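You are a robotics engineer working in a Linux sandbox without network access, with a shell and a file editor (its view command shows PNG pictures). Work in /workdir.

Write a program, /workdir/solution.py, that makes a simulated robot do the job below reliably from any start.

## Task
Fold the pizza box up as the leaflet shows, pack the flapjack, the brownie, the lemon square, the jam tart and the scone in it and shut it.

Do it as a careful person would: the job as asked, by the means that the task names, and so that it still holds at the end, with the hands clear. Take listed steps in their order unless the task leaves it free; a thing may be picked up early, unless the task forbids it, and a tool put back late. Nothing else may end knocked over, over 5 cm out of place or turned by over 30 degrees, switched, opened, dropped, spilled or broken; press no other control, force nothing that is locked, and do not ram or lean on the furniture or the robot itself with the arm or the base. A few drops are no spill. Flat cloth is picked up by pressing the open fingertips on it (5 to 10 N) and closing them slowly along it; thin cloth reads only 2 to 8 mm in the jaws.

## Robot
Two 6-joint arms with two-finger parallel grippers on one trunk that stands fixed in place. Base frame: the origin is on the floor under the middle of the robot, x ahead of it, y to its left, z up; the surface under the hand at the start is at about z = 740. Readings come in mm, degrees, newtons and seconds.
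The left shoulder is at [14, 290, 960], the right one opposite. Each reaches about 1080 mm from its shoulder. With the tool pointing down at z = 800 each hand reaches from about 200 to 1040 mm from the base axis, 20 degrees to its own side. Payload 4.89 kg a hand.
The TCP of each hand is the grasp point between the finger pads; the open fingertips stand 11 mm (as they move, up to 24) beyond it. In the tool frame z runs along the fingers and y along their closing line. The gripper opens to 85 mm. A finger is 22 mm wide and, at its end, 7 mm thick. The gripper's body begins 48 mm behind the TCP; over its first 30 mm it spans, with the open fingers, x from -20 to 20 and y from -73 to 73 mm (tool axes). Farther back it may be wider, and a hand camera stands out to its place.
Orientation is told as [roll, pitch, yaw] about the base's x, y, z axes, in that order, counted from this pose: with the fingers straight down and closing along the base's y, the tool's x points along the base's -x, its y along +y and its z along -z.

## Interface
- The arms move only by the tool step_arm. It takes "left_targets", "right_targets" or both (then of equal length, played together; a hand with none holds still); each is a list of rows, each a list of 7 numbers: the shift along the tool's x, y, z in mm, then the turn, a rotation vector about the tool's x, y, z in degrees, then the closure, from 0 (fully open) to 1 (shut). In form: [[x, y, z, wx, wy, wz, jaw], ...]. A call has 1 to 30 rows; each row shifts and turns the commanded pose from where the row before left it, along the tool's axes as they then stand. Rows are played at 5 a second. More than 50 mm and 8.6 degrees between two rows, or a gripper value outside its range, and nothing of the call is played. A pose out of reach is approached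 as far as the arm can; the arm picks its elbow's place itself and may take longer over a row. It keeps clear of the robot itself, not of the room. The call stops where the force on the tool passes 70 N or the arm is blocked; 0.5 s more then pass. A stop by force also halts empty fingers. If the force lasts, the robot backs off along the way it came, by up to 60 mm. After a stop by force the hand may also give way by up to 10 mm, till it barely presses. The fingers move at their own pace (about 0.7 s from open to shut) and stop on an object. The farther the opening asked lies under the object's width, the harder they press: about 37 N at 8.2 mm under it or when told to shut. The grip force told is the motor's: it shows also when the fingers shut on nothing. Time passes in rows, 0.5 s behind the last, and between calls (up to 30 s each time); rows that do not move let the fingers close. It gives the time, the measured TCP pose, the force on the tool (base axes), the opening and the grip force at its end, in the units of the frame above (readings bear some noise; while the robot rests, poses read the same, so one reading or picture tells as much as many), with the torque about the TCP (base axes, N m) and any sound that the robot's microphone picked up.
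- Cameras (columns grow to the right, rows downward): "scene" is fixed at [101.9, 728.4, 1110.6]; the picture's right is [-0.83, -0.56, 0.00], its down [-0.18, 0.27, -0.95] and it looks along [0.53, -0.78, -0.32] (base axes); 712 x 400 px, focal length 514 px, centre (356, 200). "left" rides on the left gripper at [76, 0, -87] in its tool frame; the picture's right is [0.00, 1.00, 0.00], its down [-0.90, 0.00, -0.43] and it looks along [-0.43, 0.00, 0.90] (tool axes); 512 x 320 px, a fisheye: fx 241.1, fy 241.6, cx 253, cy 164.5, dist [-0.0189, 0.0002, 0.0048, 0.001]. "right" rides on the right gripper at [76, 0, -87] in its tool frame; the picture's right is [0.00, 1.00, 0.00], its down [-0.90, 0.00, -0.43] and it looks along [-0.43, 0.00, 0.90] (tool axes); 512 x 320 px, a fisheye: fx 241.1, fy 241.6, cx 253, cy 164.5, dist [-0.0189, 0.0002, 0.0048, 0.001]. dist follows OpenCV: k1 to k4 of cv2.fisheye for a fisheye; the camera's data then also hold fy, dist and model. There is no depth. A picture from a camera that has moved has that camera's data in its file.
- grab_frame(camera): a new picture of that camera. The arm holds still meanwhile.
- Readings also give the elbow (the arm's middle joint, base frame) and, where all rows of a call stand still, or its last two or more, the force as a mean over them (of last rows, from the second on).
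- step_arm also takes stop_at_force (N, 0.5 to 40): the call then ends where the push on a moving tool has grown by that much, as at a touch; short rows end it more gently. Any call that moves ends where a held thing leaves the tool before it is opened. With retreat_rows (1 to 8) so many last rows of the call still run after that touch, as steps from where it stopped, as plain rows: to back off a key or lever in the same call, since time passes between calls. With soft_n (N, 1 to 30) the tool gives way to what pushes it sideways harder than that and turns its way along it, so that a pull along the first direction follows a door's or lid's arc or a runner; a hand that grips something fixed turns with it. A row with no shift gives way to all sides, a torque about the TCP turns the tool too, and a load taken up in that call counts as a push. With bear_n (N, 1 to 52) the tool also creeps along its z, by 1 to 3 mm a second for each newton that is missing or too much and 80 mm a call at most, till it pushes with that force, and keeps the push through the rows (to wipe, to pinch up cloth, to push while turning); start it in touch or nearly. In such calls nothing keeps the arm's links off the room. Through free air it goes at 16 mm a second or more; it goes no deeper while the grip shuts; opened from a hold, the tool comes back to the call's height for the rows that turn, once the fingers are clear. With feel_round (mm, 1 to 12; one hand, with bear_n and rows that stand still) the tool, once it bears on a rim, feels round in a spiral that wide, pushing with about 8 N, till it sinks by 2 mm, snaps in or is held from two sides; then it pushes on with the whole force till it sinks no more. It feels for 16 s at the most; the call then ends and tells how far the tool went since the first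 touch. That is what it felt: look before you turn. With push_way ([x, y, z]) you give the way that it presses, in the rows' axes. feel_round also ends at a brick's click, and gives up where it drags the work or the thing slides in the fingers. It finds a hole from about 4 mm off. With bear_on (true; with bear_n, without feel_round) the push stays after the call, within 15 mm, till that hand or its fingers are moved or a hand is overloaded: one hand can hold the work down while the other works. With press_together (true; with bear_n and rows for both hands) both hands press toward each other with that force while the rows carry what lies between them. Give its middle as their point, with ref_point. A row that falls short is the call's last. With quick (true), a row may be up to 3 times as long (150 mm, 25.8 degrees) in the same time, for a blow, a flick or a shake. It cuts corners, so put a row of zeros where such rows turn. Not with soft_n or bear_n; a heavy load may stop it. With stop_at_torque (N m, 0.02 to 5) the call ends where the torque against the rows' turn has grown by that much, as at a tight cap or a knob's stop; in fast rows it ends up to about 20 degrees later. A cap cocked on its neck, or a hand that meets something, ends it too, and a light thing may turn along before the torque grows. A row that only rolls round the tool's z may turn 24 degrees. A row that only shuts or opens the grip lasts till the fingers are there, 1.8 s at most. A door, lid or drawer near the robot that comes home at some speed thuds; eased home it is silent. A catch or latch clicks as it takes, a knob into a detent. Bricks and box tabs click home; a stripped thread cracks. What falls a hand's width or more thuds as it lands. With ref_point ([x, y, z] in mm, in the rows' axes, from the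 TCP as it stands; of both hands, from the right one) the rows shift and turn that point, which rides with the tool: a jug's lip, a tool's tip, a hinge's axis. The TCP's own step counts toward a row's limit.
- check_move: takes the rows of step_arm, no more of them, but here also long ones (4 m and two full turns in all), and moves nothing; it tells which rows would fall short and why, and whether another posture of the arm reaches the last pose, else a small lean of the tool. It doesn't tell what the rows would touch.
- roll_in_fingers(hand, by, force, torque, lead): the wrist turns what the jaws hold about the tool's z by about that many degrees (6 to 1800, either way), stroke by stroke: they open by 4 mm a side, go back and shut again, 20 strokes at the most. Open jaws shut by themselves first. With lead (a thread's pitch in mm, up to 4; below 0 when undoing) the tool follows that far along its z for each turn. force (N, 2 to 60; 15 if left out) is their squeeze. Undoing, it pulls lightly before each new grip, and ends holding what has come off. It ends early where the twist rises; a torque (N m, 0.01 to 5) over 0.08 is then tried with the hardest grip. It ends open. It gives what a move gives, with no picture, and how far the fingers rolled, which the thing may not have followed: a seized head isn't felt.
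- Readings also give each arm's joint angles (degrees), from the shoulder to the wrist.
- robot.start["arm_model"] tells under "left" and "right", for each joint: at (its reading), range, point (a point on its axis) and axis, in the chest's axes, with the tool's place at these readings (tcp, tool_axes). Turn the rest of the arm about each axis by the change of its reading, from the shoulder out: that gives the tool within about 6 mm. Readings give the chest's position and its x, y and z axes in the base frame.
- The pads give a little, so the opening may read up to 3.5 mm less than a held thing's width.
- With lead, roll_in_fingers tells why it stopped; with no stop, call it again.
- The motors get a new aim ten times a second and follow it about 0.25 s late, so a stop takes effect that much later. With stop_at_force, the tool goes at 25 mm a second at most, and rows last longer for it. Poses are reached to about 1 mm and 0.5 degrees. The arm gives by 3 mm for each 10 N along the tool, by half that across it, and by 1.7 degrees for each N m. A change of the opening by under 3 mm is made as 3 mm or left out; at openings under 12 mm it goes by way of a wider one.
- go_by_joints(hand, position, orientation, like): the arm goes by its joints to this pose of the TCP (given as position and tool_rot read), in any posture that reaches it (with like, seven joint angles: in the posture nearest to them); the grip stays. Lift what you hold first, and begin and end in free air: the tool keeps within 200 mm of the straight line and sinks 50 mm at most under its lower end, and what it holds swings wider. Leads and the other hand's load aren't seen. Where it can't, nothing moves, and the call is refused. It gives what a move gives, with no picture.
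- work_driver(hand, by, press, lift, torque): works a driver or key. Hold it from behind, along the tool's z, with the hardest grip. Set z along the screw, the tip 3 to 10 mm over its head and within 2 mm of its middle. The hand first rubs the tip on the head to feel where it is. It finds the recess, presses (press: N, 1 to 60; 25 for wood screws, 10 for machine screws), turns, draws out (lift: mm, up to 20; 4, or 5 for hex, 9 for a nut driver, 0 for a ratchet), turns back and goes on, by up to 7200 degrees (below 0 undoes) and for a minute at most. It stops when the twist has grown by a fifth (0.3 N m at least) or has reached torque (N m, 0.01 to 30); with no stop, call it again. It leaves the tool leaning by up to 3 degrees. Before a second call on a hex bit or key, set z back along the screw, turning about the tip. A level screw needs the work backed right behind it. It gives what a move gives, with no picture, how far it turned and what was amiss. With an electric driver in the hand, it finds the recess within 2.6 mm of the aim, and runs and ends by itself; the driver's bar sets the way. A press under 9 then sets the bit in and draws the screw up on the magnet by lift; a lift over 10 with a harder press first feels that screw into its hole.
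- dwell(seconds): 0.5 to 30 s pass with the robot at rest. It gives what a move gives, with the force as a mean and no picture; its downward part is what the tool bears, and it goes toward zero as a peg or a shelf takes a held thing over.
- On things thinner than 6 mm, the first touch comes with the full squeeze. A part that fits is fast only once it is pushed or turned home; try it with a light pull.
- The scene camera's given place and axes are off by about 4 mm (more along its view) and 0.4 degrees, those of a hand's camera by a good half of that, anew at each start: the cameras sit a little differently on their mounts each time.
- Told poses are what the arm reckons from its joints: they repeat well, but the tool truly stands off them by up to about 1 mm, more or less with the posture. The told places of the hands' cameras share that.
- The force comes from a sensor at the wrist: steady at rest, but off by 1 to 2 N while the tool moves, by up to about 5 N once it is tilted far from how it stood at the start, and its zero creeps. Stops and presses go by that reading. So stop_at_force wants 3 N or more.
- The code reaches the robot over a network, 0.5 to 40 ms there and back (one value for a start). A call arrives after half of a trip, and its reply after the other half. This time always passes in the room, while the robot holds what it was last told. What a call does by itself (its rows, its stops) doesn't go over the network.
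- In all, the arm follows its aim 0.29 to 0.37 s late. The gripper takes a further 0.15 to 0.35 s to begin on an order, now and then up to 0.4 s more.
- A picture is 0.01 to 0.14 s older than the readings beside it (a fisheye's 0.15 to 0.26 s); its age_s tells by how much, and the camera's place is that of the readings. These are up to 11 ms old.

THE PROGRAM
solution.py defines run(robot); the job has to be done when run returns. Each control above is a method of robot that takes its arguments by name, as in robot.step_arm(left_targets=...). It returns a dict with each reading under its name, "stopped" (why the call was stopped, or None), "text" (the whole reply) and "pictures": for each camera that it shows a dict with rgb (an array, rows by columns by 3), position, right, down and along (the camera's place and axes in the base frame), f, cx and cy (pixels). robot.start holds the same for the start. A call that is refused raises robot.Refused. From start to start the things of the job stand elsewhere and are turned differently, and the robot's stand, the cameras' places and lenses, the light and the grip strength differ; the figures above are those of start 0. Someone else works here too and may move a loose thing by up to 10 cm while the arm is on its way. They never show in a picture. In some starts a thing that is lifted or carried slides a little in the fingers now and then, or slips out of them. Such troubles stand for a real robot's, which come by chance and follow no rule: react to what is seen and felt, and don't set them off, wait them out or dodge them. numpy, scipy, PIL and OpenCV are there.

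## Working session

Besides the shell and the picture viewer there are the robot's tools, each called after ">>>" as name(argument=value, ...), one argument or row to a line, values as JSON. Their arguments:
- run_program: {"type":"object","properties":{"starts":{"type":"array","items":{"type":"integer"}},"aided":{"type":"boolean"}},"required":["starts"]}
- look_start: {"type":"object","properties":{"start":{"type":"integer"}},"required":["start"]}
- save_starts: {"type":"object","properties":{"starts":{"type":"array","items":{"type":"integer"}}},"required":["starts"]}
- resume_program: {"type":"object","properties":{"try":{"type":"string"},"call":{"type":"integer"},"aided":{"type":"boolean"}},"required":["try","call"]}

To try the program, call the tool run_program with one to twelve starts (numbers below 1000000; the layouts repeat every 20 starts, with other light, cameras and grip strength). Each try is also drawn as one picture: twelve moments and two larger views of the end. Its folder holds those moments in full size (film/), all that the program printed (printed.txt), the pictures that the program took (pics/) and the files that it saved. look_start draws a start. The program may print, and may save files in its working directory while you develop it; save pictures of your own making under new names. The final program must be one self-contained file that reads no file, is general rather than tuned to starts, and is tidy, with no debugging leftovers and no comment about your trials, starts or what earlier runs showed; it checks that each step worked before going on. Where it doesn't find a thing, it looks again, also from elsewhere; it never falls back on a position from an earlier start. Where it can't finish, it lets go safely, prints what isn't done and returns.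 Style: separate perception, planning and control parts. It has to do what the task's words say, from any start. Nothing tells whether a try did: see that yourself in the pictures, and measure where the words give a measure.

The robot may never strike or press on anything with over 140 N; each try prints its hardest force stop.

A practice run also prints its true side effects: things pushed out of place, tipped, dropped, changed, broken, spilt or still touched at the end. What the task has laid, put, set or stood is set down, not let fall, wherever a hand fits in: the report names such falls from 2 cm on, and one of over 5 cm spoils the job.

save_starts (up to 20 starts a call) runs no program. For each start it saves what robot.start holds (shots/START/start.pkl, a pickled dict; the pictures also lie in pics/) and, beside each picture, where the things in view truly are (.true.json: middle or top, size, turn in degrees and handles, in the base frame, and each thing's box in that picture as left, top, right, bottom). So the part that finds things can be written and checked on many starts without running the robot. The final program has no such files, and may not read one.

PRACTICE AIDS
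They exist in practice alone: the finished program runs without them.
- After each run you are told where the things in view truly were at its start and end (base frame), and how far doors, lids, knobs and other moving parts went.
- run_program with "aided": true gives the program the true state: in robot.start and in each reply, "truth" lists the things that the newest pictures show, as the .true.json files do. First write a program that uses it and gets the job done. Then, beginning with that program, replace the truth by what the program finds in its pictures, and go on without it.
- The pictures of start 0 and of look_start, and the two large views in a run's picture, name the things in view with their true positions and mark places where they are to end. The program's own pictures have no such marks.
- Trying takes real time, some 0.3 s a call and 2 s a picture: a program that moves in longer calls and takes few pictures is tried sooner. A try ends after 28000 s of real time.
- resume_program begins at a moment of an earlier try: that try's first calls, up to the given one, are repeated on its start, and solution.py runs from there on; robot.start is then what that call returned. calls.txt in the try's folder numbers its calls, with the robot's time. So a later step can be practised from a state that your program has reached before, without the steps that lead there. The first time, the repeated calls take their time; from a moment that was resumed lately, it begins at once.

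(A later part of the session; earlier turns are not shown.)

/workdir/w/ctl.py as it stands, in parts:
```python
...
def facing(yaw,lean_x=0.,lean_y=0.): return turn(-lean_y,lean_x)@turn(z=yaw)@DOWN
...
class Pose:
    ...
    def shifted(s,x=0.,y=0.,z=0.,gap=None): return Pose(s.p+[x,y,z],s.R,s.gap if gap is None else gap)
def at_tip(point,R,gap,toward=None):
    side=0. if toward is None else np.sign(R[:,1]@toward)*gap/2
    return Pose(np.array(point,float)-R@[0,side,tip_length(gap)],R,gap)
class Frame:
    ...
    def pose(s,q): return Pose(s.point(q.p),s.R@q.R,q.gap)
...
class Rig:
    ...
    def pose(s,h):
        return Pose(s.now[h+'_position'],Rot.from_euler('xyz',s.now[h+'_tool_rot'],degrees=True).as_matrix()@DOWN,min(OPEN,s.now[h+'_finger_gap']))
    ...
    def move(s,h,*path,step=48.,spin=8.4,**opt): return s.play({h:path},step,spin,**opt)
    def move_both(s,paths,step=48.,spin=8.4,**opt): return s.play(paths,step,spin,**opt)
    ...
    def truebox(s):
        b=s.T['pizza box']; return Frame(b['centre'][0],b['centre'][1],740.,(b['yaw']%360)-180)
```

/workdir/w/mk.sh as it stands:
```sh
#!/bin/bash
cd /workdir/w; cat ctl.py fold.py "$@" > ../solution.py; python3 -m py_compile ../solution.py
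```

View /workdir/w/t.png

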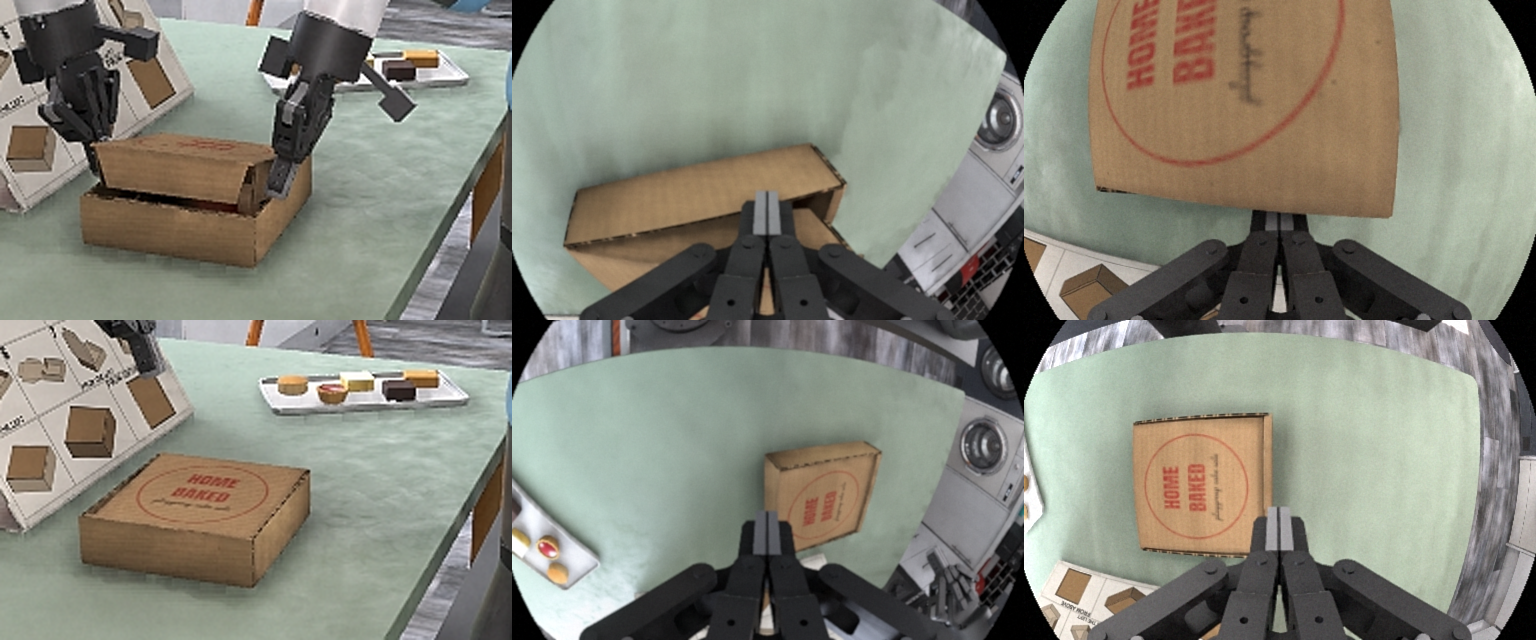

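```bash
cd /workdir
cd runs; for r in 025 031 032 033 034 035 036; do echo "######## $r $(head -c 300 ${r}_start14/calls.txt | head -2 | tr '\n' ' ') n=$(wc -l < ${r}_start14/calls.txt)"; sed -n '/^def work/,$p' ${r}_start14/solution.py | cut -c1-260; cut -c1-150 ${r}_start14/printed.txt | sed 's/ box [0-9]* [0-9]* -1[0-9.]* *//' | head -34; done 2>&1 | head -230
```

```text
######## 025 1 4.0 s step_arm 2 5.7 s step_arm  n=56
def work(rig):
    box=rig.truebox(); rig.aim['left'].gap=0; rig.aim['right'].gap=OPEN
    RH=facing(0,0,-40)
    unpin(rig,'left',80)
    rig.move_both({'left':[box.pose(at_tip([120,124,90],facing(-90),44))],'right':[box.pose(at_tip([0,-15,70],RH,0))]})
    pin(rig,box,'right',(0,-15),RH)
    stage('far front ear'); ear(rig,'left',1,1,facing(-90))
    stage('near front ear'); ear(rig,'left',-1,1,facing(-90,20))
    rig.shot('scene')
4 t62 pin F[-5.6 -1.7 36.8] g0 FAR=74 RBE=-5 RFE=-5? NEAR=75
== far front ear
5 t63 start F[0.3 0.1 0.5] g44 FAR=74 RBE=-5 RFE=-5? NEAR=75
6 t65 ear F[1.3 0.  0.4] g44 LFE=10 FAR=83 RBE=-5 RFE=-5? NEAR=75
7 t66 ear F[1.5 0.5 0.5] g44 LFE=25 FAR=90 RBE=-5 RFE=-5? NEAR=75
8 t67 ear F[ 1.   1.  -0.2] g44 LFE=56 FAR=89 RBE=-5 RFE=-5? NEAR=75
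9 t68 ear F[0.6 1.8 0.6] g44 LFE=96 FAR=89 RBE=-5 RFE=-5? NEAR=75
10 t69 ear F[-0.3  1.6  0.4] g44 LFE=122 FAR=77 RBE=-5 RFE=-5? NEAR=75
11 t70 ear F[-0.8  1.3  0.1] g44 LFE=137 FAR=72 RBE=-5 RFE=-5? NEAR=75
12 t71 ear F[-1.   0.2  0.2] g44 LFE=144 FAR=70 RBE=-5 RFE=-5? NEAR=75
13 t72 pinch F[0.6 0.7 0.3] g25 LFE=151 FAR=78 RBE=-5 RFE=-5? NEAR=75
14 t74 pinch F[ 1.   0.1 -0.1] g13 LFE=166 FAR=85 RBE=-5 RFE=-5? NEAR=75
15 t75 pinch F[0.8 0.8 0.8] g8 LFE=172 FAR=89 RBE=-5 RFE=-5? NEAR=75
16 t77 rest  LFE=95 FAR=71 RBE=-5 RFE=-5? NEAR=75
== near front ear
17 t80 start F[0.  0.3 0.3] g44 LFE=95 FAR=71 RBE=-5 RFE=-5 NEAR=75
18 t81 ear F[-1.6  0.9  0.5] g44 LFE=95 FAR=71 RBE=-5 RFE=11 NEAR=86
19 t82 ear F[-1.9  1.3 -0.5] g44 LFE=95? FAR=71 RBE=-5 RFE=26 NEAR=93
20 t83 ear F[-7.   7.8  3.2] g44 LFE=95? FAR=71 RBE=-5 RFE=50 NEAR=93
21 t84 ear F[-1.   3.5  0.3] g44 LFE=95? FAR=71 RBE=-5 RFE=93 NEAR=91
22 t85 ear F[-0.3  1.6  0.5] g44 LFE=95? FAR=71 RBE=-5 RFE=126 NEAR=76
23 t86 ear F[-0.5  1.5 -0.3] g44 LFE=95 FAR=71 RBE=-5 RFE=136 NEAR=74
24 t87 ear F[-0.2  1.5  0.1] g44 LFE=95 FAR=71 RBE=-5 RFE=142 NEAR=72
25 t88 pinch F[-8.7  3.4  7. ] g29 LFE=95? FAR=71 RBE=-5 RFE=145 NEAR=93
26 t89 pinch F[-12.8   1.6  17.5] g25 LFE=95 FAR=71 RBE=-5 RFE=150 NEAR=94
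27 t90 pinch F[-13.5   1.7  20.6] g25 LFE=95 FAR=71 RBE=-5 RFE=150 NEAR=94
28 t94 rest  LFE=95 FAR=71 RBE=-5 RFE=90 NEAR=72
######## 031 1 4.0 s step_arm 2 5.7 s step_arm  n=75
def work(rig):
    box=rig.truebox(); rig.aim['right'].gap=0; rig.aim['left'].gap=OPEN; h='left'
    cr=Crease((0,146),Y,47.5); R=cr.tool(0)
    pts=[(50,4),(40,5),(34,14),(27,22),(18,28),(8,32)]+[(33*cosd(a),33*sind(a)+4) for a in range(90,171,10)]+[(-33,7)]
    P=box.poses([cr.finger(u,z,0,R) for u,z in pts])
    rig.move(h,*P[:5]); rig.log('sweep',h)
    rig.move(h,*P[5:10]); rig.log('sweep',h)
    rig.move(h,*P[10:],*[P[-1]]*4); rig.log('flat',h)
    rig.move(h,*P[-3:5:-2],P[5].shifted(y=8)); rig.log('rest',h)
    R=facing(0,0,22); F=lambda y,z,g=OPEN,R=R: box.pose(at_tip([0,y,z],R,g,Y))
    rig.move(h,F(160,20),F(152,2.5),F(146,2.5)); rig.log('at',h)
    rig.move(h,F(141,2.5)); rig.log('in',h)
    arc=[F(91.5+r*cosd(a),2.5+(r+3)*sind(a)) for a,r in [(8,49),(16,48),(24,47),(32,46),(40,45),(48,44),(56,43),(64,41),(72,39),(80,37),(88,35)]]
    for i in range(0,11,3): rig.move(h,*arc[i:i+3]); rig.log('lift',h)
    rig.shot('scene'); rig.shot('right'); rig.shot('left'); rig.log('seen')
1 t108 sweep F[-0.2  4.6  1.8] g85 FW=4 IW=50 LFE=95 FAR=71 RFE=89 NEAR=72 WT=12
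2 t109 sweep F[1.2 4.4 1.2] g85 FW=10 IW=101 LFE=95 FAR=71 RFE=89 NEAR=72 WT=13
3 t112 flat F[-0.4  2.5  6.8] g85 IW=155 LFE=95 FAR=71 RFE=89 NEAR=72 WT=15
4 t114 rest F[ 0.4 -0.4  0.4] g85 IW=83 LFE=95 FAR=71 RFE=89 NEAR=72
5 t115 at F[-3.   4.8  0.5] g85 IW=83 LFE=95 FAR=71 RFE=89 NEAR=72
6 t116 in F[-3.3 14.3  0.4] g86 IW=106 LFE=95 FAR=71 RFE=89 NEAR=72 WT=3
7 t117 lift F[-0.5  1.7  0. ] g85 FW=5 IW=115 LFE=95 FAR=71 RFE=89 NEAR=72 WT=4
8 t118 lift F[-0.7  0.8  0.4] g85 FW=5 IW=120 LFE=95 FAR=71 RFE=89 NEAR=72 WT=4
9 t120 lift F[-0.4 -0.6  0.5] g85 IW=83 LFE=95 FAR=71 RFE=89 NEAR=72
10 t121 lift F[-0.3 -0.1  0.4] g85 IW=83 LFE=95 FAR=71 RFE=89 NEAR=72
13 t121 seen  IW=83 LFE=95 FAR=71 RFE=89 NEAR=72
######## 032 1 4.0 s step_arm 2 5.7 s step_arm  n=82
def work(rig):
    box=rig.truebox(); rig.aim['right'].gap=0; rig.aim['left'].gap=OPEN; h='left'
    e=lambda a: np.array([cosd(a),sind(a)])
    def G(wall,curl,gap,back=0):
        y,z=np.array([91.5,1.4])+54.5*e(wall)+(27+back)*e(wall+curl)
        return box.pose(at_tip([0,y,z],facing(0,0,90-wall-curl),gap))
    rig.move(h,rig.aim[h].shifted(z=35),G(0,84,30,35),G(0,84,30,35),G(0,84,30)); rig.move(h,G(0,84,0),G(0,84,0)); rig.log('grip',h)
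    rig.move(h,*[G(a,84-a/5,0) for a in range(8,33,8)]); rig.log('lift',h)
    rig.move(h,*[G(a,84-a/5,0) for a in range(40,57,8)]); rig.log('lift',h)
    rig.move(h,G(40,80,0),G(26,82,0),G(26,82,40),G(26,82,40),G(26,82,40),G(26,82,40,32)); rig.log('rest',h)
    F=lambda y,z,lean,g=OPEN: box.pose(at_tip([0,y,z],facing(0,0,lean),g,Y))
    rig.move(h,F(165,95,10),F(165,40,30),F(150,8,30))
    rig.move(h,F(130,9,30),F(122,18,30),F(114,27,33)); rig.log('raise',h)
    rig.move(h,F(104,34,36),F(94,38,40)); rig.log('raise',h)
    rig.move(h,F(94,38,40,46),F(94,38,40,46)); rig.log('straddle',h)
    rig.shot('scene'); rig.shot('right'); rig.shot('left'); rig.log('seen')
    for z,lean,g in [(38,30,46),(38,20,42),(38,10,38),(38,0,34),(32,0,30),(27,0,24),(24,0,17),(24,0,10)]:
        rig.move(h,F(94,z,lean,g),F(94,z,lean,g),spin=5); rig.log('roll %d %d %d'%(z,lean,g),h)
    rig.shot('scene'); rig.shot('right'); rig.shot('left'); rig.log('seen')
2 t118 grip F[0.4 2.4 0.8] g3 IW=83 LFE=95 FAR=71 RFE=89 NEAR=72 WT=2
3 t119 lift F[ 1.5  4.8 -1.7] g3 FW=31 IW=77 LFE=95 FAR=71 RFE=89 NEAR=72 WT=2
4 t120 lift F[ 1.6  5.3 -0.4] g3 FW=55 IW=72 LFE=95 FAR=71 RFE=89 NEAR=72 WT=2
5 t122 rest F[-0.1  0.8 -0.4] g40 FW=24 IW=82 LFE=95 FAR=71 RFE=89 NEAR=72
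7 t126 raise F[-0.8  0.4 -2.2] g85 FW=54 IW=82 LFE=95 FAR=71 RFE=89 NEAR=72
8 t127 raise F[-1.3  2.6 -2.4] g85 FW=86 IW=77 LFE=99 FAR=71 RFE=98 NEAR=72
9 t129 straddle F[0.5 0.1 1.2] g46 FW=86 IW=76 LFE=98 FAR=71 RFE=96 NEAR=72
12 t129 seen  FW=86 IW=76 LFE=98 FAR=71 RFE=96 NEAR=72
13 t130 roll 38 30 46 F[-1.1 -1.9  7.5] g46 FW=91 IW=77 LFE=106 FAR=72 RFE=104 NEAR=73
14 t131 roll 38 20 42 F[-1.6 -8.4 19. ] g44 FW=95 IW=79 LFE=111 FAR=74 RFE=110 NEAR=75
15 t133 roll 38 10 38 F[ -2.3 -10.9  26.9] g41 FW=95 IW=82 LFE=114 FAR=77 RFE=112 NEAR=77 WT=4
  NOTE 16 ['stopped in row 3 (left hand): the held thing left the tool; the commanded pose is now the measured one']
TROUBLE stop
16 t135 end  FW=94 IW=85 LFE=114 FAR=79 RFE=112 NEAR=79 WT=4
######## 033 1 4.0 s step_arm 2 5.7 s step_arm  n=94
def work(rig):
    box=rig.truebox(); rig.aim['right'].gap=0; rig.aim['left'].gap=34; h='left'
    F=lambda y,z,lean,g=OPEN: box.pose(at_tip([0,y,z],facing(0,0,lean),g,Y))
    for y,z,lean,g in [(94,38,0,34),(98,38,0,34),(102,36,0,34),(102,32,0,34),(102,28,0,28),(100,24,0,22),(97,24,0,16),(94,24,0,10)]:
        rig.move(h,F(y,z,lean,g),F(y,z,lean,g),spin=5); rig.log('roll %d %d %d %d'%(y,z,lean,g),h)
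    rig.shot('scene'); rig.shot('right'); rig.shot('left'); rig.log('seen')
1 t136 roll 94 38 0 34 F[-2.5 -7.4 40.9] g36 FW=94 IW=84 LFE=115 FAR=80 RFE=113 NEAR=80 WT=7
2 t137 roll 98 38 0 34 F[ -1.7 -17.1  39.4] g37 FW=94 IW=88 LFE=114 FAR=80 RFE=112 NEAR=80 WT=5
3 t138 roll 102 36 0 34 F[ -2.8 -23.2  42.9] g38 FW=93 IW=91 LFE=113 FAR=81 RFE=111 NEAR=81 WT=3
4 t139 roll 102 32 0 34 F[ -5.4 -22.7  50.1] g38 FW=93 IW=93 LFE=114 FAR=82 RFE=111 NEAR=82 WT=4
5 t141 roll 102 28 0 28 F[ -5.7 -28.9  52.6] g34 FW=91 IW=98 LFE=111 FAR=84 RFE=108 NEAR=84 WT=3
  NOTE 6 ['stopped in row 2 (left hand): the held thing left the tool; the commanded pose is now the measured one']
7 t143 roll 100 24 0 22 F[  1.2 -15.7   2.8] g24 FW=91 IW=139 LFE=90 FAR=90 RFE=90 NEAR=90 WT=14
8 t144 roll 97 24 0 16 F[  1.9 -15.6   0.4] g18 FW=91 IW=137 LFE=90 FAR=90 RFE=90 NEAR=90 WT=20
9 t145 roll 94 24 0 10 F[  1.2 -15.1   1.1] g16 FW=91 IW=134 LFE=90 FAR=90 RFE=90 NEAR=90 WT=28
12 t145 seen  FW=91 IW=134 LFE=90? FAR=90 RBE=-5 RFE=90 NEAR=90 WT=29
######## 034 1 4.0 s step_arm 2 5.7 s step_arm  n=98
def work(rig):
    box=rig.truebox(); rig.aim['right'].gap=0; rig.aim['left'].gap=10; h='left'
    C=lambda y,z,g: box.pose(at_tip([0,y,z],facing(0),g))
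    for y,z,g in [(87,24,10),(88,24,5)]:
        rig.move(h,C(y,z,g),C(y,z,g),C(y,z,g),spin=5); rig.log('pinch %d %d %d grip %.0f'%(y,z,g,rig.now['left_grip_force']),h)
    rig.move(h,C(88,20,5),C(88,20,5)); rig.log('pull down',h)
    rig.move(h,C(88,20,30),C(88,20,30),C(88,20,30)); rig.log('open',h)
    rig.shot('scene'); rig.shot('right'); rig.shot('left'); rig.log('seen')
1 t146 pinch 87 24 10 grip 12 F[  4.8 -16.6   0.7] g14 FW=91 IW=131 LFE=90 FAR=90 RFE=90 NEAR=90 WT=36
2 t148 pinch 88 24 5 grip 19 F[  2.8 -15.5   0.3] g11 FW=91 IW=126 LFE=90 FAR=90 RFE=90 NEAR=90 WT=50
3 t149 pull down F[  1.4 -10.7   7.9] g9 FW=91 IW=123 LFE=90 FAR=91 RFE=90 NEAR=91 WT=56
4 t151 open F[ 0.6 -1.5  1.6] g30 FW=90 IW=123 LFE=90 FAR=88 RFE=90 NEAR=88 WT=40
7 t151 seen  FW=90 IW=123 LFE=90? FAR=88 RBE=-5 RFE=90 NEAR=88 WT=40
######## 035 1 4.0 s step_arm 2 5.7 s step_arm  n=100
def work(rig):
    box=rig.truebox(); rig.aim['right'].gap=0; rig.aim['left'].gap=10; h='left'
    C=lambda y,z,g: box.pose(at_tip([0,y,z],facing(0),g))
    for y,z,g in [(86,24,5),(86,20,5),(86,16,5),(86,12,5),(86,8,5)]:
        rig.move(h,C(y,z,g),C(y,z,g),C(y,z,g),spin=5); rig.log('pinch %d %d %d grip %.0f'%(y,z,g,rig.now['left_grip_force']),h)
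    rig.move(h,C(86,8,30),C(86,8,30),C(86,8,30)); rig.log('open',h)
    rig.shot('scene'); rig.shot('right'); rig.shot('left'); rig.log('seen')
1 t147 pinch 86 24 5 grip 20 F[  3.3 -10.5   0.6] g11 FW=91 IW=126 FAR=90 RBE=-5 RFE=90 NEAR=90 WT=49
2 t149 pinch 86 20 5 grip 15 F[ 2.6 -6.8  8.3] g9 FW=91 IW=123 FAR=91 RBE=-5 RFE=90 NEAR=91 WT=56
3 t150 pinch 86 16 5 grip 15 F[-0.4 -5.  16.5] g9 FW=91 IW=120 FAR=91 RBE=-5 RFE=90 NEAR=91 WT=59
4 t151 pinch 86 12 5 grip 15 F[ 0.3 -5.1 17.9] g9 FW=90 IW=120 FAR=91 RBE=-5 RFE=90 NEAR=91 WT=60
5 t152 pinch 86 8 5 grip 16 F[-0.1 -5.4 18. ] g9 FW=90 IW=120 FAR=91 RBE=-5 RFE=90 NEAR=91 WT=60
6 t155 open F[-0.1 -1.4  0.1] g30 FW=90 IW=121 FAR=88 RBE=-5 RFE=90 NEAR=88 WT=46
9 t155 seen  FW=90 IW=121 FAR=88 RBE=-5 RFE=90 NEAR=88 WT=46
######## 036 1 4.0 s step_arm 2 5.7 s step_arm  n=109
def work(rig):
    box=rig.truebox(); rig.aim['right'].gap=0; rig.aim['left'].gap=5; h='left'
    C=lambda y,z,g: box.pose(at_tip([0,y,z],facing(0),g))
    RH=facing(0,0,-40)
    P=lambda z: box.pose(at_tip([50,89,z],RH,0))
    rig.sync('right'); rig.move('right',rig.aim['right'].shifted(z=40),box.pose(at_tip([50,0,70],RH,0)),P(66),P(66),P(66)); rig.log('over','right')
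    for z in (58,54,50,46,42,38):
        rig.move('right',P(z),P(z),P(z)); rig.log('press %d L%s'%(z,rig.force('left')),'right')
    rig.shot('scene'); rig.shot('right'); rig.shot('left'); rig.log('seen')
    rig.move('right',P(70)); rig.log('off','right')
    rig.move(h,C(86,8,50),C(86,8,50),C(86,8,50)); rig.log('open',h)
    rig.shot('scene'); rig.shot('right'); rig.shot('left'); rig.log('seen')
1 t152 over F[ 2.  -9.  -1.6] g0 BW=-2 FW=90 IW=120 FAR=91 RBE=-5 RFE=90 NEAR=91 WT=601
2 t153 press 58 L[ 0.9  9.4 11.4] F[  2.2 -11.7   6. ] g0 FW=90 IW=120 FAR=91 RBE=-5 RFE=90 NEAR=91 WT=601
3 t154 press 54 L[ 1.2  9.9 10.9] F[  0.7 -12.2  12.5] g0 FW=90 IW=119 FAR=91 RBE=-5 RFE=90 NEAR=91 WT=601
4 t156 press 50 L[ 1.8  9.6 10.3] F[ -1.  -11.7  19.5] g0 FW=90 IW=119 FAR=91 RBE=-5 RFE=90 NEAR=91 WT=611
5 t157 press 46 L[ 2.6 10.4  8.3] F[ -1.9 -14.   26.5] g0 FW=90 IW=112 FAR=91 RBE=-5 RFE=90 NEAR=91 WT=681
  NOTE 6 ['heard: click, click']
6 t158 press 42 L[4.2 9.6 3.9] F[ -3.2 -14.2  31.4] g0 FW=90 IW=100 FAR=91 RBE=-5 RFE=90 NEAR=91 WT=81
7 t159 press 38 L[4.5 9.8 3.1] F[ -3.9 -15.2  37.4] g0 FW=90 IW=98 FAR=91 RBE=-5 RFE=90 NEAR=91 WT=82
10 t159 seen  FW=90 IW=98 FAR=91 RBE=-5 RFE=90 NEAR=91 WT=82
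11 t160 off F[ 1.7 -9.  -8.7] g0 FW=90 IW=98 FAR=91 RBE=-5 RFE=90 NEAR=91 WT=821
12 t162 open F[ 0.2 13.3  8. ] g50 FW=90 IW=99 FAR=91 RBE=-5 RFE=90 NEAR=91 WT=80
15 t162 seen  FW=90 IW=99 FAR=91 RBE=-5 RFE=90 NEAR=91 WT=80
```

```bash
cd /workdir/runs; for r in 021 022 023 024 029 030 037; do echo "######## $r n=$(wc -l < ${r}_start14/calls.txt)"; [ $r != 024 -a $r != 037 ] && sed -n '/^def work/,$p' ${r}_start14/solution.py | cut -c1-200 | head -14; cut -c1-130 ${r}_start14/printed.txt | sed 's/ box [0-9]* [0-9]* -1[0-9.]* *//' | head -20; done 2>&1 | head -170; grep -l "=149\|=160" */printed.txt
```

```text
######## 021 n=132
fold 0 [-5.4 -1.6 -0.1] [-85.7  45.3  34.6] RS=88.3 N 0.1 T 5.4 [448.0, 200.0, 741.0] -180.0 138.9
   free [-0.1 -0.2  0.2] [-130.2   45.5    3.2] RS=45.0 N 0.2 T -0.1 [448.0, 200.0, 741.0] -180.0 142.8
fold 0 [-4.9 -0.7  0.2] [-84.9  45.4  34.7] RS=89.7 N 0.3 T 4.9 [448.0, 200.0, 741.0] -180.0 146.6
   free [-0.1  0.1 -0.1] [-129.7   45.6    3.1] RS=48.1 N 0.0 T 0.2 [448.0, 200.0, 741.0] -180.0 150.4
fold 1 [-4.5  0.2 -0.2] [-84.7  45.5  33.9] RS=89.6 N -0.2 T 4.5 [449.0, 200.0, 741.0] -180.0 184.7
   free [-0.1 -0.1 -0. ] [-129.4   45.2    3.3] RS=51.9 N 0.1 T 0.1 [449.0, 200.0, 741.0] -180.0 188.6
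fold 1 [-4.3  0.6 -0.2] [-84.5  45.6  34.2] RS=89.4 N -0.2 T 4.3 [449.0, 200.0, 741.0] -180.0 222.9
   free [ 0.  -0.3  0.2] [-129.7   45.1    3.7] RS=51.9 N 0.1 T -0.2 [449.0, 200.0, 741.0] -180.0 226.7
fold 2 [-4.2  0.2 -0.1] [-84.6  45.7  33.8] RS=88.9 N 0.0 T 4.2 [449.0, 200.0, 741.0] -180.0 291.5
   free [-0.3 -0.1 -0.4] [-129.9   45.2    3.2] RS=51.9 N -0.2 T 0.5 [449.0, 200.0, 741.0] -180.0 295.4
fold 4 [-3.9  0.  -0.4] [-83.9  45.7  33.8] RS=89.2 N -0.3 T 3.9 [449.0, 201.0, 741.0] 180.0 421.2
   free [-0.  -0.1  0. ] [-130.2   45.4    3.1] RS=51.9 N 0.0 T -0.0 [449.0, 201.0, 741.0] 180.0 425.0
fold 12 [-3.4 -0.  -1.1] [-84.8  45.4  34.4] RS=87.1 N -1.0 T 3.4 [450.0, 201.0, 741.0] 180.0 794.9
   free [-0.1 -0.4 -0.5] [-129.9   45.1    3.6] RS=51.9 N -0.3 T 0.4 [450.0, 201.0, 741.0] 180.0 798.7
######## 022 n=42
== far side
3 t7 pin F[-2.8 -0.9 24.4] g0 
  NOTE 6 ["stopped in row 7 (left hand): the force on the tool changed by as much as was asked; the commanded pose now lies on the
6 t12 table True -0.63 F[-0.9  0.8  2.4] g86 
8 t15 in u=47.2 z=1.3 F[13.  -0.6  0.6] g86 FAR=2
9 t16 pry u=45.7 z=10.8 F[11.6 -0.9 -2.4] g86 FAR=13
10 t18 pry u=32.6 z=30.5 F[-0.2  0.3  0. ] g85 FAR=4
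11 t20 rest  FAR=4
12 t22 sweep F[ 0.2  0.2 -0.1] g85 FAR=4
13 t26 peak F[0.  0.1 0. ] g85 FAR=4
14 t27 rest  FAR=4
== near side
18 t35 pin F[-6.7 -0.6 31.7] g0 FAR=4
  NOTE 21 ["stopped in row 6 (right hand): the force on the tool changed by as much as was asked; the commanded pose now lies on t
21 t40 table True -0.37 F[ 0.4 -0.2  0.1] g85 FAR=4
23 t42 in u=43.5 z=2.0 F[-3.3  0.4  4.5] g85 FAR=4
24 t43 pry u=41.7 z=10.1 F[-0.1 -0.2 -0.6] g85 FAR=4
25 t45 pry u=32.3 z=31.1 F[-0.2 -0.5 -0.1] g85 FAR=4
26 t46 rest  FAR=4
27 t48 sweep F[-0.5  0.  -0.3] g85 FAR=4
######## 023 n=40
== far side
3 t7 pin F[-4.8 -2.2 41.1] g0 
6 t13 in u=46.7 z=0.9 F[19.2 -1.5  0.3] g86 FAR=2
7 t14 up u=46.2 z=6.7 F[15.8  0.6 -0.2] g86 FAR=9
8 t16 pry u=43.0 z=17.1 F[19.2 -1.1  1.8] g86 FAR=22
9 t17 pry u=35.6 z=29.5 F[14.2  0.9  4.7] g86 FAR=39
10 t19 rest  FAR=14
11 t20 sweep F[ 6.1  0.9 -1.7] g85 FAR=38
12 t24 peak F[2.1 0.8 5. ] g85 FAR=131
13 t26 rest  FAR=69
== near side
17 t35 pin F[-9.5 -2.1 43.5] g0 FAR=69
20 t40 in u=44.9 z=-0.6 F[-14.1  -0.6   3.3] g86 FAR=69
21 t41 up u=44.0 z=3.2 F[-11.1  -0.1  -0.7] g86 FAR=69 NEAR=4
  NOTE 22 ['stops so far: 1, the hardest at 70 N', 'stopped in row 2 (left hand): the force on the tool passed its limit at 70 N (
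22 t42 pry u=42.6 z=2.9 F[-0.4 -0.3  0.4] g85 FAR=69
  NOTE 23 ['stops so far: 1, the hardest at 70 N']
23 t45 pry u=28.8 z=22.9 F[-0.5 -0.3 -0.9] g85 FAR=69
  NOTE 24 ['stops so far: 1, the hardest at 70 N']
24 t46 rest  FAR=69
######## 024 n=44
== far side
3 t7 pin F[-4.3 -1.6 37. ] g0 
6 t13 in u=47.0 z=1.0 F[19.3  1.1 -0.1] g86 FAR=2
7 t14 up u=46.0 z=6.8 F[16.4  0.3 -0.7] g86 FAR=9
8 t16 pry u=43.1 z=16.4 F[18.8  0.7  1. ] g86 FAR=21
9 t17 pry u=35.3 z=29.6 F[12.8  0.4  4.1] g86 FAR=39
10 t18 rest  FAR=14
11 t20 sweep F[ 6.3  0.1 -1.6] g85 FAR=39
12 t25 peak -28.7 22.9 F[ 4.3  0.1 12. ] g86 LBE=-15 LFE=-15 FAR=142
13 t26 rest  FAR=74
== near side
17 t35 pin F[-7.3 -3.9 39.4] g0 FAR=74
20 t39 in u=45.9 z=-0.5 F[-13.8   0.3   3.4] g86 FAR=74
21 t41 up u=44.8 z=3.1 F[-11.4   0.9  -0.7] g86 FAR=74 NEAR=5
22 t42 pry u=41.2 z=11.3 F[-17.3  -0.9  -1. ] g86 FAR=74 NEAR=15
23 t44 pry u=34.5 z=26.1 F[-17.7  -2.1   5.6] g86 FAR=74 NEAR=34
24 t45 rest  FAR=74 NEAR=11
25 t47 sweep F[-8.8 -0.7 -0.3] g86 FAR=74 NEAR=38
26 t51 peak -29.9 22.5 F[-6.  -2.1 12.4] g86 FAR=74 RBE=-19 RFE=-19 NEAR=143
27 t54 rest  FAR=74 RBE=-5 RFE=-5 NEAR=75
######## 029 n=69
def work(rig):
    box=rig.truebox(); rig.aim['right'].gap=0; rig.aim['left'].gap=OPEN; h='left'
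    P=box.poses(raise_path())
    rig.move(h,P[0].shifted(y=6,z=8),P[0])
    for i in range(1,11,2): rig.move(h,*P[i:i+2],step=8); rig.log('up',h)
    rig.move(h,P[-3],P[-3].shifted(y=45,z=25),P[-3].shifted(y=70,z=70)); rig.log('rest')
    if rig.T['front wall']['now']<30: return
    P=box.poses(roll_path(facing(0)))
    rig.move(h,P[0].shifted(z=40),P[0].shifted(z=40),P[0])
    rig.move(h,*P[1:4],step=10); rig.log('over',h)
    for q in P[4:]: rig.move(h,q,step=6); rig.log('over %s'%box.local(q.p)[1:],h)
    rig.shot('scene'); rig.shot('right'); rig.shot('left'); rig.log('seen')
2 t109 up F[-0.3  0.7 -0.1] g85 FW=5 IW=27 LFE=95 FAR=71 RFE=89 NEAR=72 WT=3
3 t111 up F[-0.4  1.2 -0.3] g85 FW=11 IW=36 LFE=95 FAR=71 RFE=89 NEAR=72 WT=7
4 t112 up F[-1.4  5.7  2.3] g86 FW=19 IW=49 LFE=95 FAR=71 RFE=89 NEAR=72 WT=13
5 t113 up F[-0.4  3.5  2.3] g86 FW=26 IW=100 LFE=95 FAR=71 RFE=89 NEAR=72 WT=14
6 t115 up F[-0.4 -0.7  0.7] g85 FW=9 IW=62 LFE=95 FAR=71 RFE=89 NEAR=72
7 t116 rest  FW=9? IW=60 LFE=95 FAR=71 RBE=-5 RFE=89 NEAR=72
######## 030 n=86
def work(rig):
    box=rig.truebox(); rig.aim['right'].gap=0; rig.aim['left'].gap=OPEN; h='left'
    P=box.poses(raise_path())
    rig.move(h,P[0].shifted(y=6,z=8),P[0])
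    for i in range(1,15,2): rig.move(h,*P[i:i+2],step=8); rig.log('up',h)
    rig.move(h,P[-3],P[-5],P[-5].shifted(y=35,z=10),P[-5].shifted(y=45,z=60)); rig.log('rest')
    if rig.T['front wall']['now']<30: return
    P=box.poses(roll_path(facing(0)))
    rig.move(h,P[0].shifted(z=40),P[0].shifted(z=40),P[0])
    rig.move(h,*P[1:4],step=10); rig.log('over',h)
    for q in P[4:]: rig.move(h,q,step=6); rig.log('over %s'%box.local(q.p)[1:],h)
    rig.shot('scene'); rig.shot('right'); rig.shot('left'); rig.log('seen')
2 t109 up F[-0.7  1.2  0. ] g85 FW=5 IW=28 LFE=95 FAR=71 RFE=89 NEAR=72 WT=4
3 t111 up F[-0.1  2.1 -1.1] g85 FW=17 IW=36 LFE=95 FAR=71 RFE=89 NEAR=72 WT=8
4 t112 up F[-0.6  0.9 -1.2] g85 FW=32 IW=35 LFE=95 FAR=71 RFE=89 NEAR=72 WT=8
5 t113 up F[-0.9  0.7  0.3] g85 FW=46 IW=35 LFE=95 FAR=71 RFE=89 NEAR=72 WT=8
6 t115 up F[-1.4  1.   0.3] g85 FW=62 IW=35 LFE=95 FAR=71 RFE=89 NEAR=72 WT=8
7 t116 up F[0.6 1.  1.2] g85 FW=77 IW=34 LFE=95 FAR=71 RFE=89 NEAR=72 WT=7
8 t118 up F[-0.7  0.7  1. ] g85 FW=93 IW=33 LFE=98 FAR=71 RFE=98 NEAR=72 WT=7
9 t119 rest  FW=93? IW=22 LFE=95 FAR=71 RBE=-5 RFE=89 NEAR=72
11 t124 over F[-0.1  1.  -0.6] g42 FW=78 IW=24 LFE=95 FAR=71 RBE=-5? RFE=89 NEAR=72 WT=2
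12 t125 over [116.  101.5] F[-0.4  1.7 -0.3] g42 FW=86 IW=25 LFE=95 FAR=71 RBE=-5? RFE=89 NEAR=72 WT=3
13 t126 over [103.   98.5] F[-0.5  2.3  0.2] g42 FW=93 IW=30 LFE=97 FAR=71 RBE=-5? RFE=97 NEAR=72 WT=5
14 t127 over [93.  93.5] F[-1.7  2.1  1.4] g42 FW=96 IW=35 LFE=108 FAR=70 RBE=-5? RFE=110 NEAR=71 WT=8
15 t128 over [84.  87.5] F[0.2 1.5 3.9] g43 FW=97 IW=41 LFE=112 FAR=70 RBE=-5? RFE=113 NEAR=71 WT=11
16 t129 over [78.  80.5] F[-1.  -0.3  6. ] g44 FW=97 IW=48 LFE=112 FAR=70 RBE=-5? RFE=112 NEAR=70 WT=13
17 t130 over [75.  73.5] F[-0.4 -1.2  7.9] g45 FW=96 IW=53 LFE=113 FAR=71 RBE=-5? RFE=113 NEAR=71 WT=13
18 t132 over [74.  66.5] F[0.5 0.2 5.5] g46 FW=96 IW=53 LFE=111 FAR=71 RBE=-5? RFE=110 NEAR=71 WT=12
19 t133 over [74.  58.5] F[-0.1 -0.4  6.5] g47 FW=95 IW=54 LFE=109 FAR=71 RBE=-5? RFE=109 NEAR=71 WT=12
20 t134 over [74.  50.5] F[-0.5  1.9 12.4] g48 FW=96 IW=56 LFE=110 FAR=72 RBE=-5? RFE=110 NEAR=72 WT=11
21 t134 over [74.  44.5] F[-1.2 -0.4 17.4] g49 FW=96 IW=59 LFE=111 FAR=72 RBE=-5? RFE=111 NEAR=72 WT=11
24 t134 seen  FW=96 IW=60 LFE=111 FAR=72 RBE=-5? RFE=111 NEAR=72 WT=11
######## 037 n=125
== back ears
3 t169 hold F[-6.2  1.8 30.1] g9 FW=90 IW=101 FAR=91 RBE=-5? RFE=90 NEAR=91 WT=79
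4 t170 start F[-0.2  0.3  0.6] g44 FW=90 IW=101 FAR=91 RBE=-5? RFE=90 NEAR=91 WT=79
5 t173 ear F[-0.2 -1.1 -0.2] g44 FW=90 IW=101 LBE=98 FAR=91 RBE=-5? RFE=90 NEAR=91 WT=79
6 t174 ear F[-1.  -0.4  0.8] g44 FW=90 IW=101 LBE=144 FAR=91 RBE=-5? RFE=90 NEAR=91 WT=79
7 t176 pinch F[ 0.  -0.2  0.4] g8 FW=90 IW=101 LBE=172 FAR=91 RBE=-5? RFE=90 NEAR=91 WT=79
8 t179 rest  FW=90 IW=101 LBE=92 FAR=91 RBE=-5 RFE=90 NEAR=91 WT=79
9 t181 start F[-0.4  0.4  0.4] g44 FW=90 IW=101 LBE=92? FAR=91 RBE=-5 RFE=90 NEAR=91 WT=79
10 t183 ear F[-0.5 -1.4  0.9] g44 FW=90 IW=101 LBE=92? FAR=91 RBE=100 RFE=90 NEAR=91 WT=79
11 t185 ear F[ 0.2 -0.5 -0.1] g44 FW=90 IW=101 LBE=92 FAR=91 RBE=147 RFE=90 NEAR=91 WT=79
12 t187 pinch F[3.2 1.2 0.1] g8 FW=90 IW=101 LBE=92 FAR=91 RBE=172 RFE=90 NEAR=90 WT=79
13 t190 rest  FW=90 IW=101 LBE=92 FAR=91 RBE=95 RFE=90 NEAR=90 WT=79
16 t190 seen  FW=90 IW=101 LBE=92 FAR=91 RBE=95 RFE=90 NEAR=90 WT=79
```

```bash
cd /workdir/w
cat > d1.py <<'E'
import pickle
def stage(t): pass
def run(robot):
    rig=Rig(robot); rec=[]
    def shot(c,tag):
        p=rig.shot(c); rec.append((tag,c,p,dict(rig.T),{h:rig.pose(h).__dict__ for h in rig.aim}))
    for c in ('scene','left','right'): rec.append(('start',c,robot.start['pictures'][c],dict(rig.T),{}))
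    box=rig.truebox()
    try:
        for (yl,pl),(yr,pr) in ((((0,15),(10,70,240)),((0,15),(10,-250,240))),(((-80,0),(20,40,150)),((80,0),(20,-230,150))),(((70,0,-10),(20,130,200)),((-70,0,10),(20,-330,200)))):
            rig.move_both({'left':[box.pose(at_tip(pl,facing(*yl),OPEN))],'right':[box.pose(at_tip(pr,facing(*yr),OPEN))]})
            shot('left','cal'); shot('right','cal')
        shot('scene','cal')
        h='right'; rig.move(h,box.pose(at_tip([30,-520,200],facing(0,15),OPEN))); shot(h,'tray')
        for name in ('lemon square','scone','flapjack'):
            t=rig.T[name]; w=t['size'][0]; yaw=(t['yaw']+180)%180-90; q=at_tip([*t['centre'][:2],747.],facing(yaw),w); q.gap=w+14
            rig.move(h,q.shifted(z=50)); shot(h,'hover '+name)
            if name=='lemon square': rig.move(h,q.shifted(z=15),q); shot(h,'down '+name); rig.move(h,q.shifted(z=50))
    except Trouble as e: print('TROUBLE',e)
    pickle.dump(rec,open('rec.pkl','wb'))
E
./mk.sh d1.py; python3 fake.py 0 1 4 9 10 11 13 15 18 2>&1 | tail -3; rm -f rec.pkl
```

```text
time 16
start | radius -34 right s10
```

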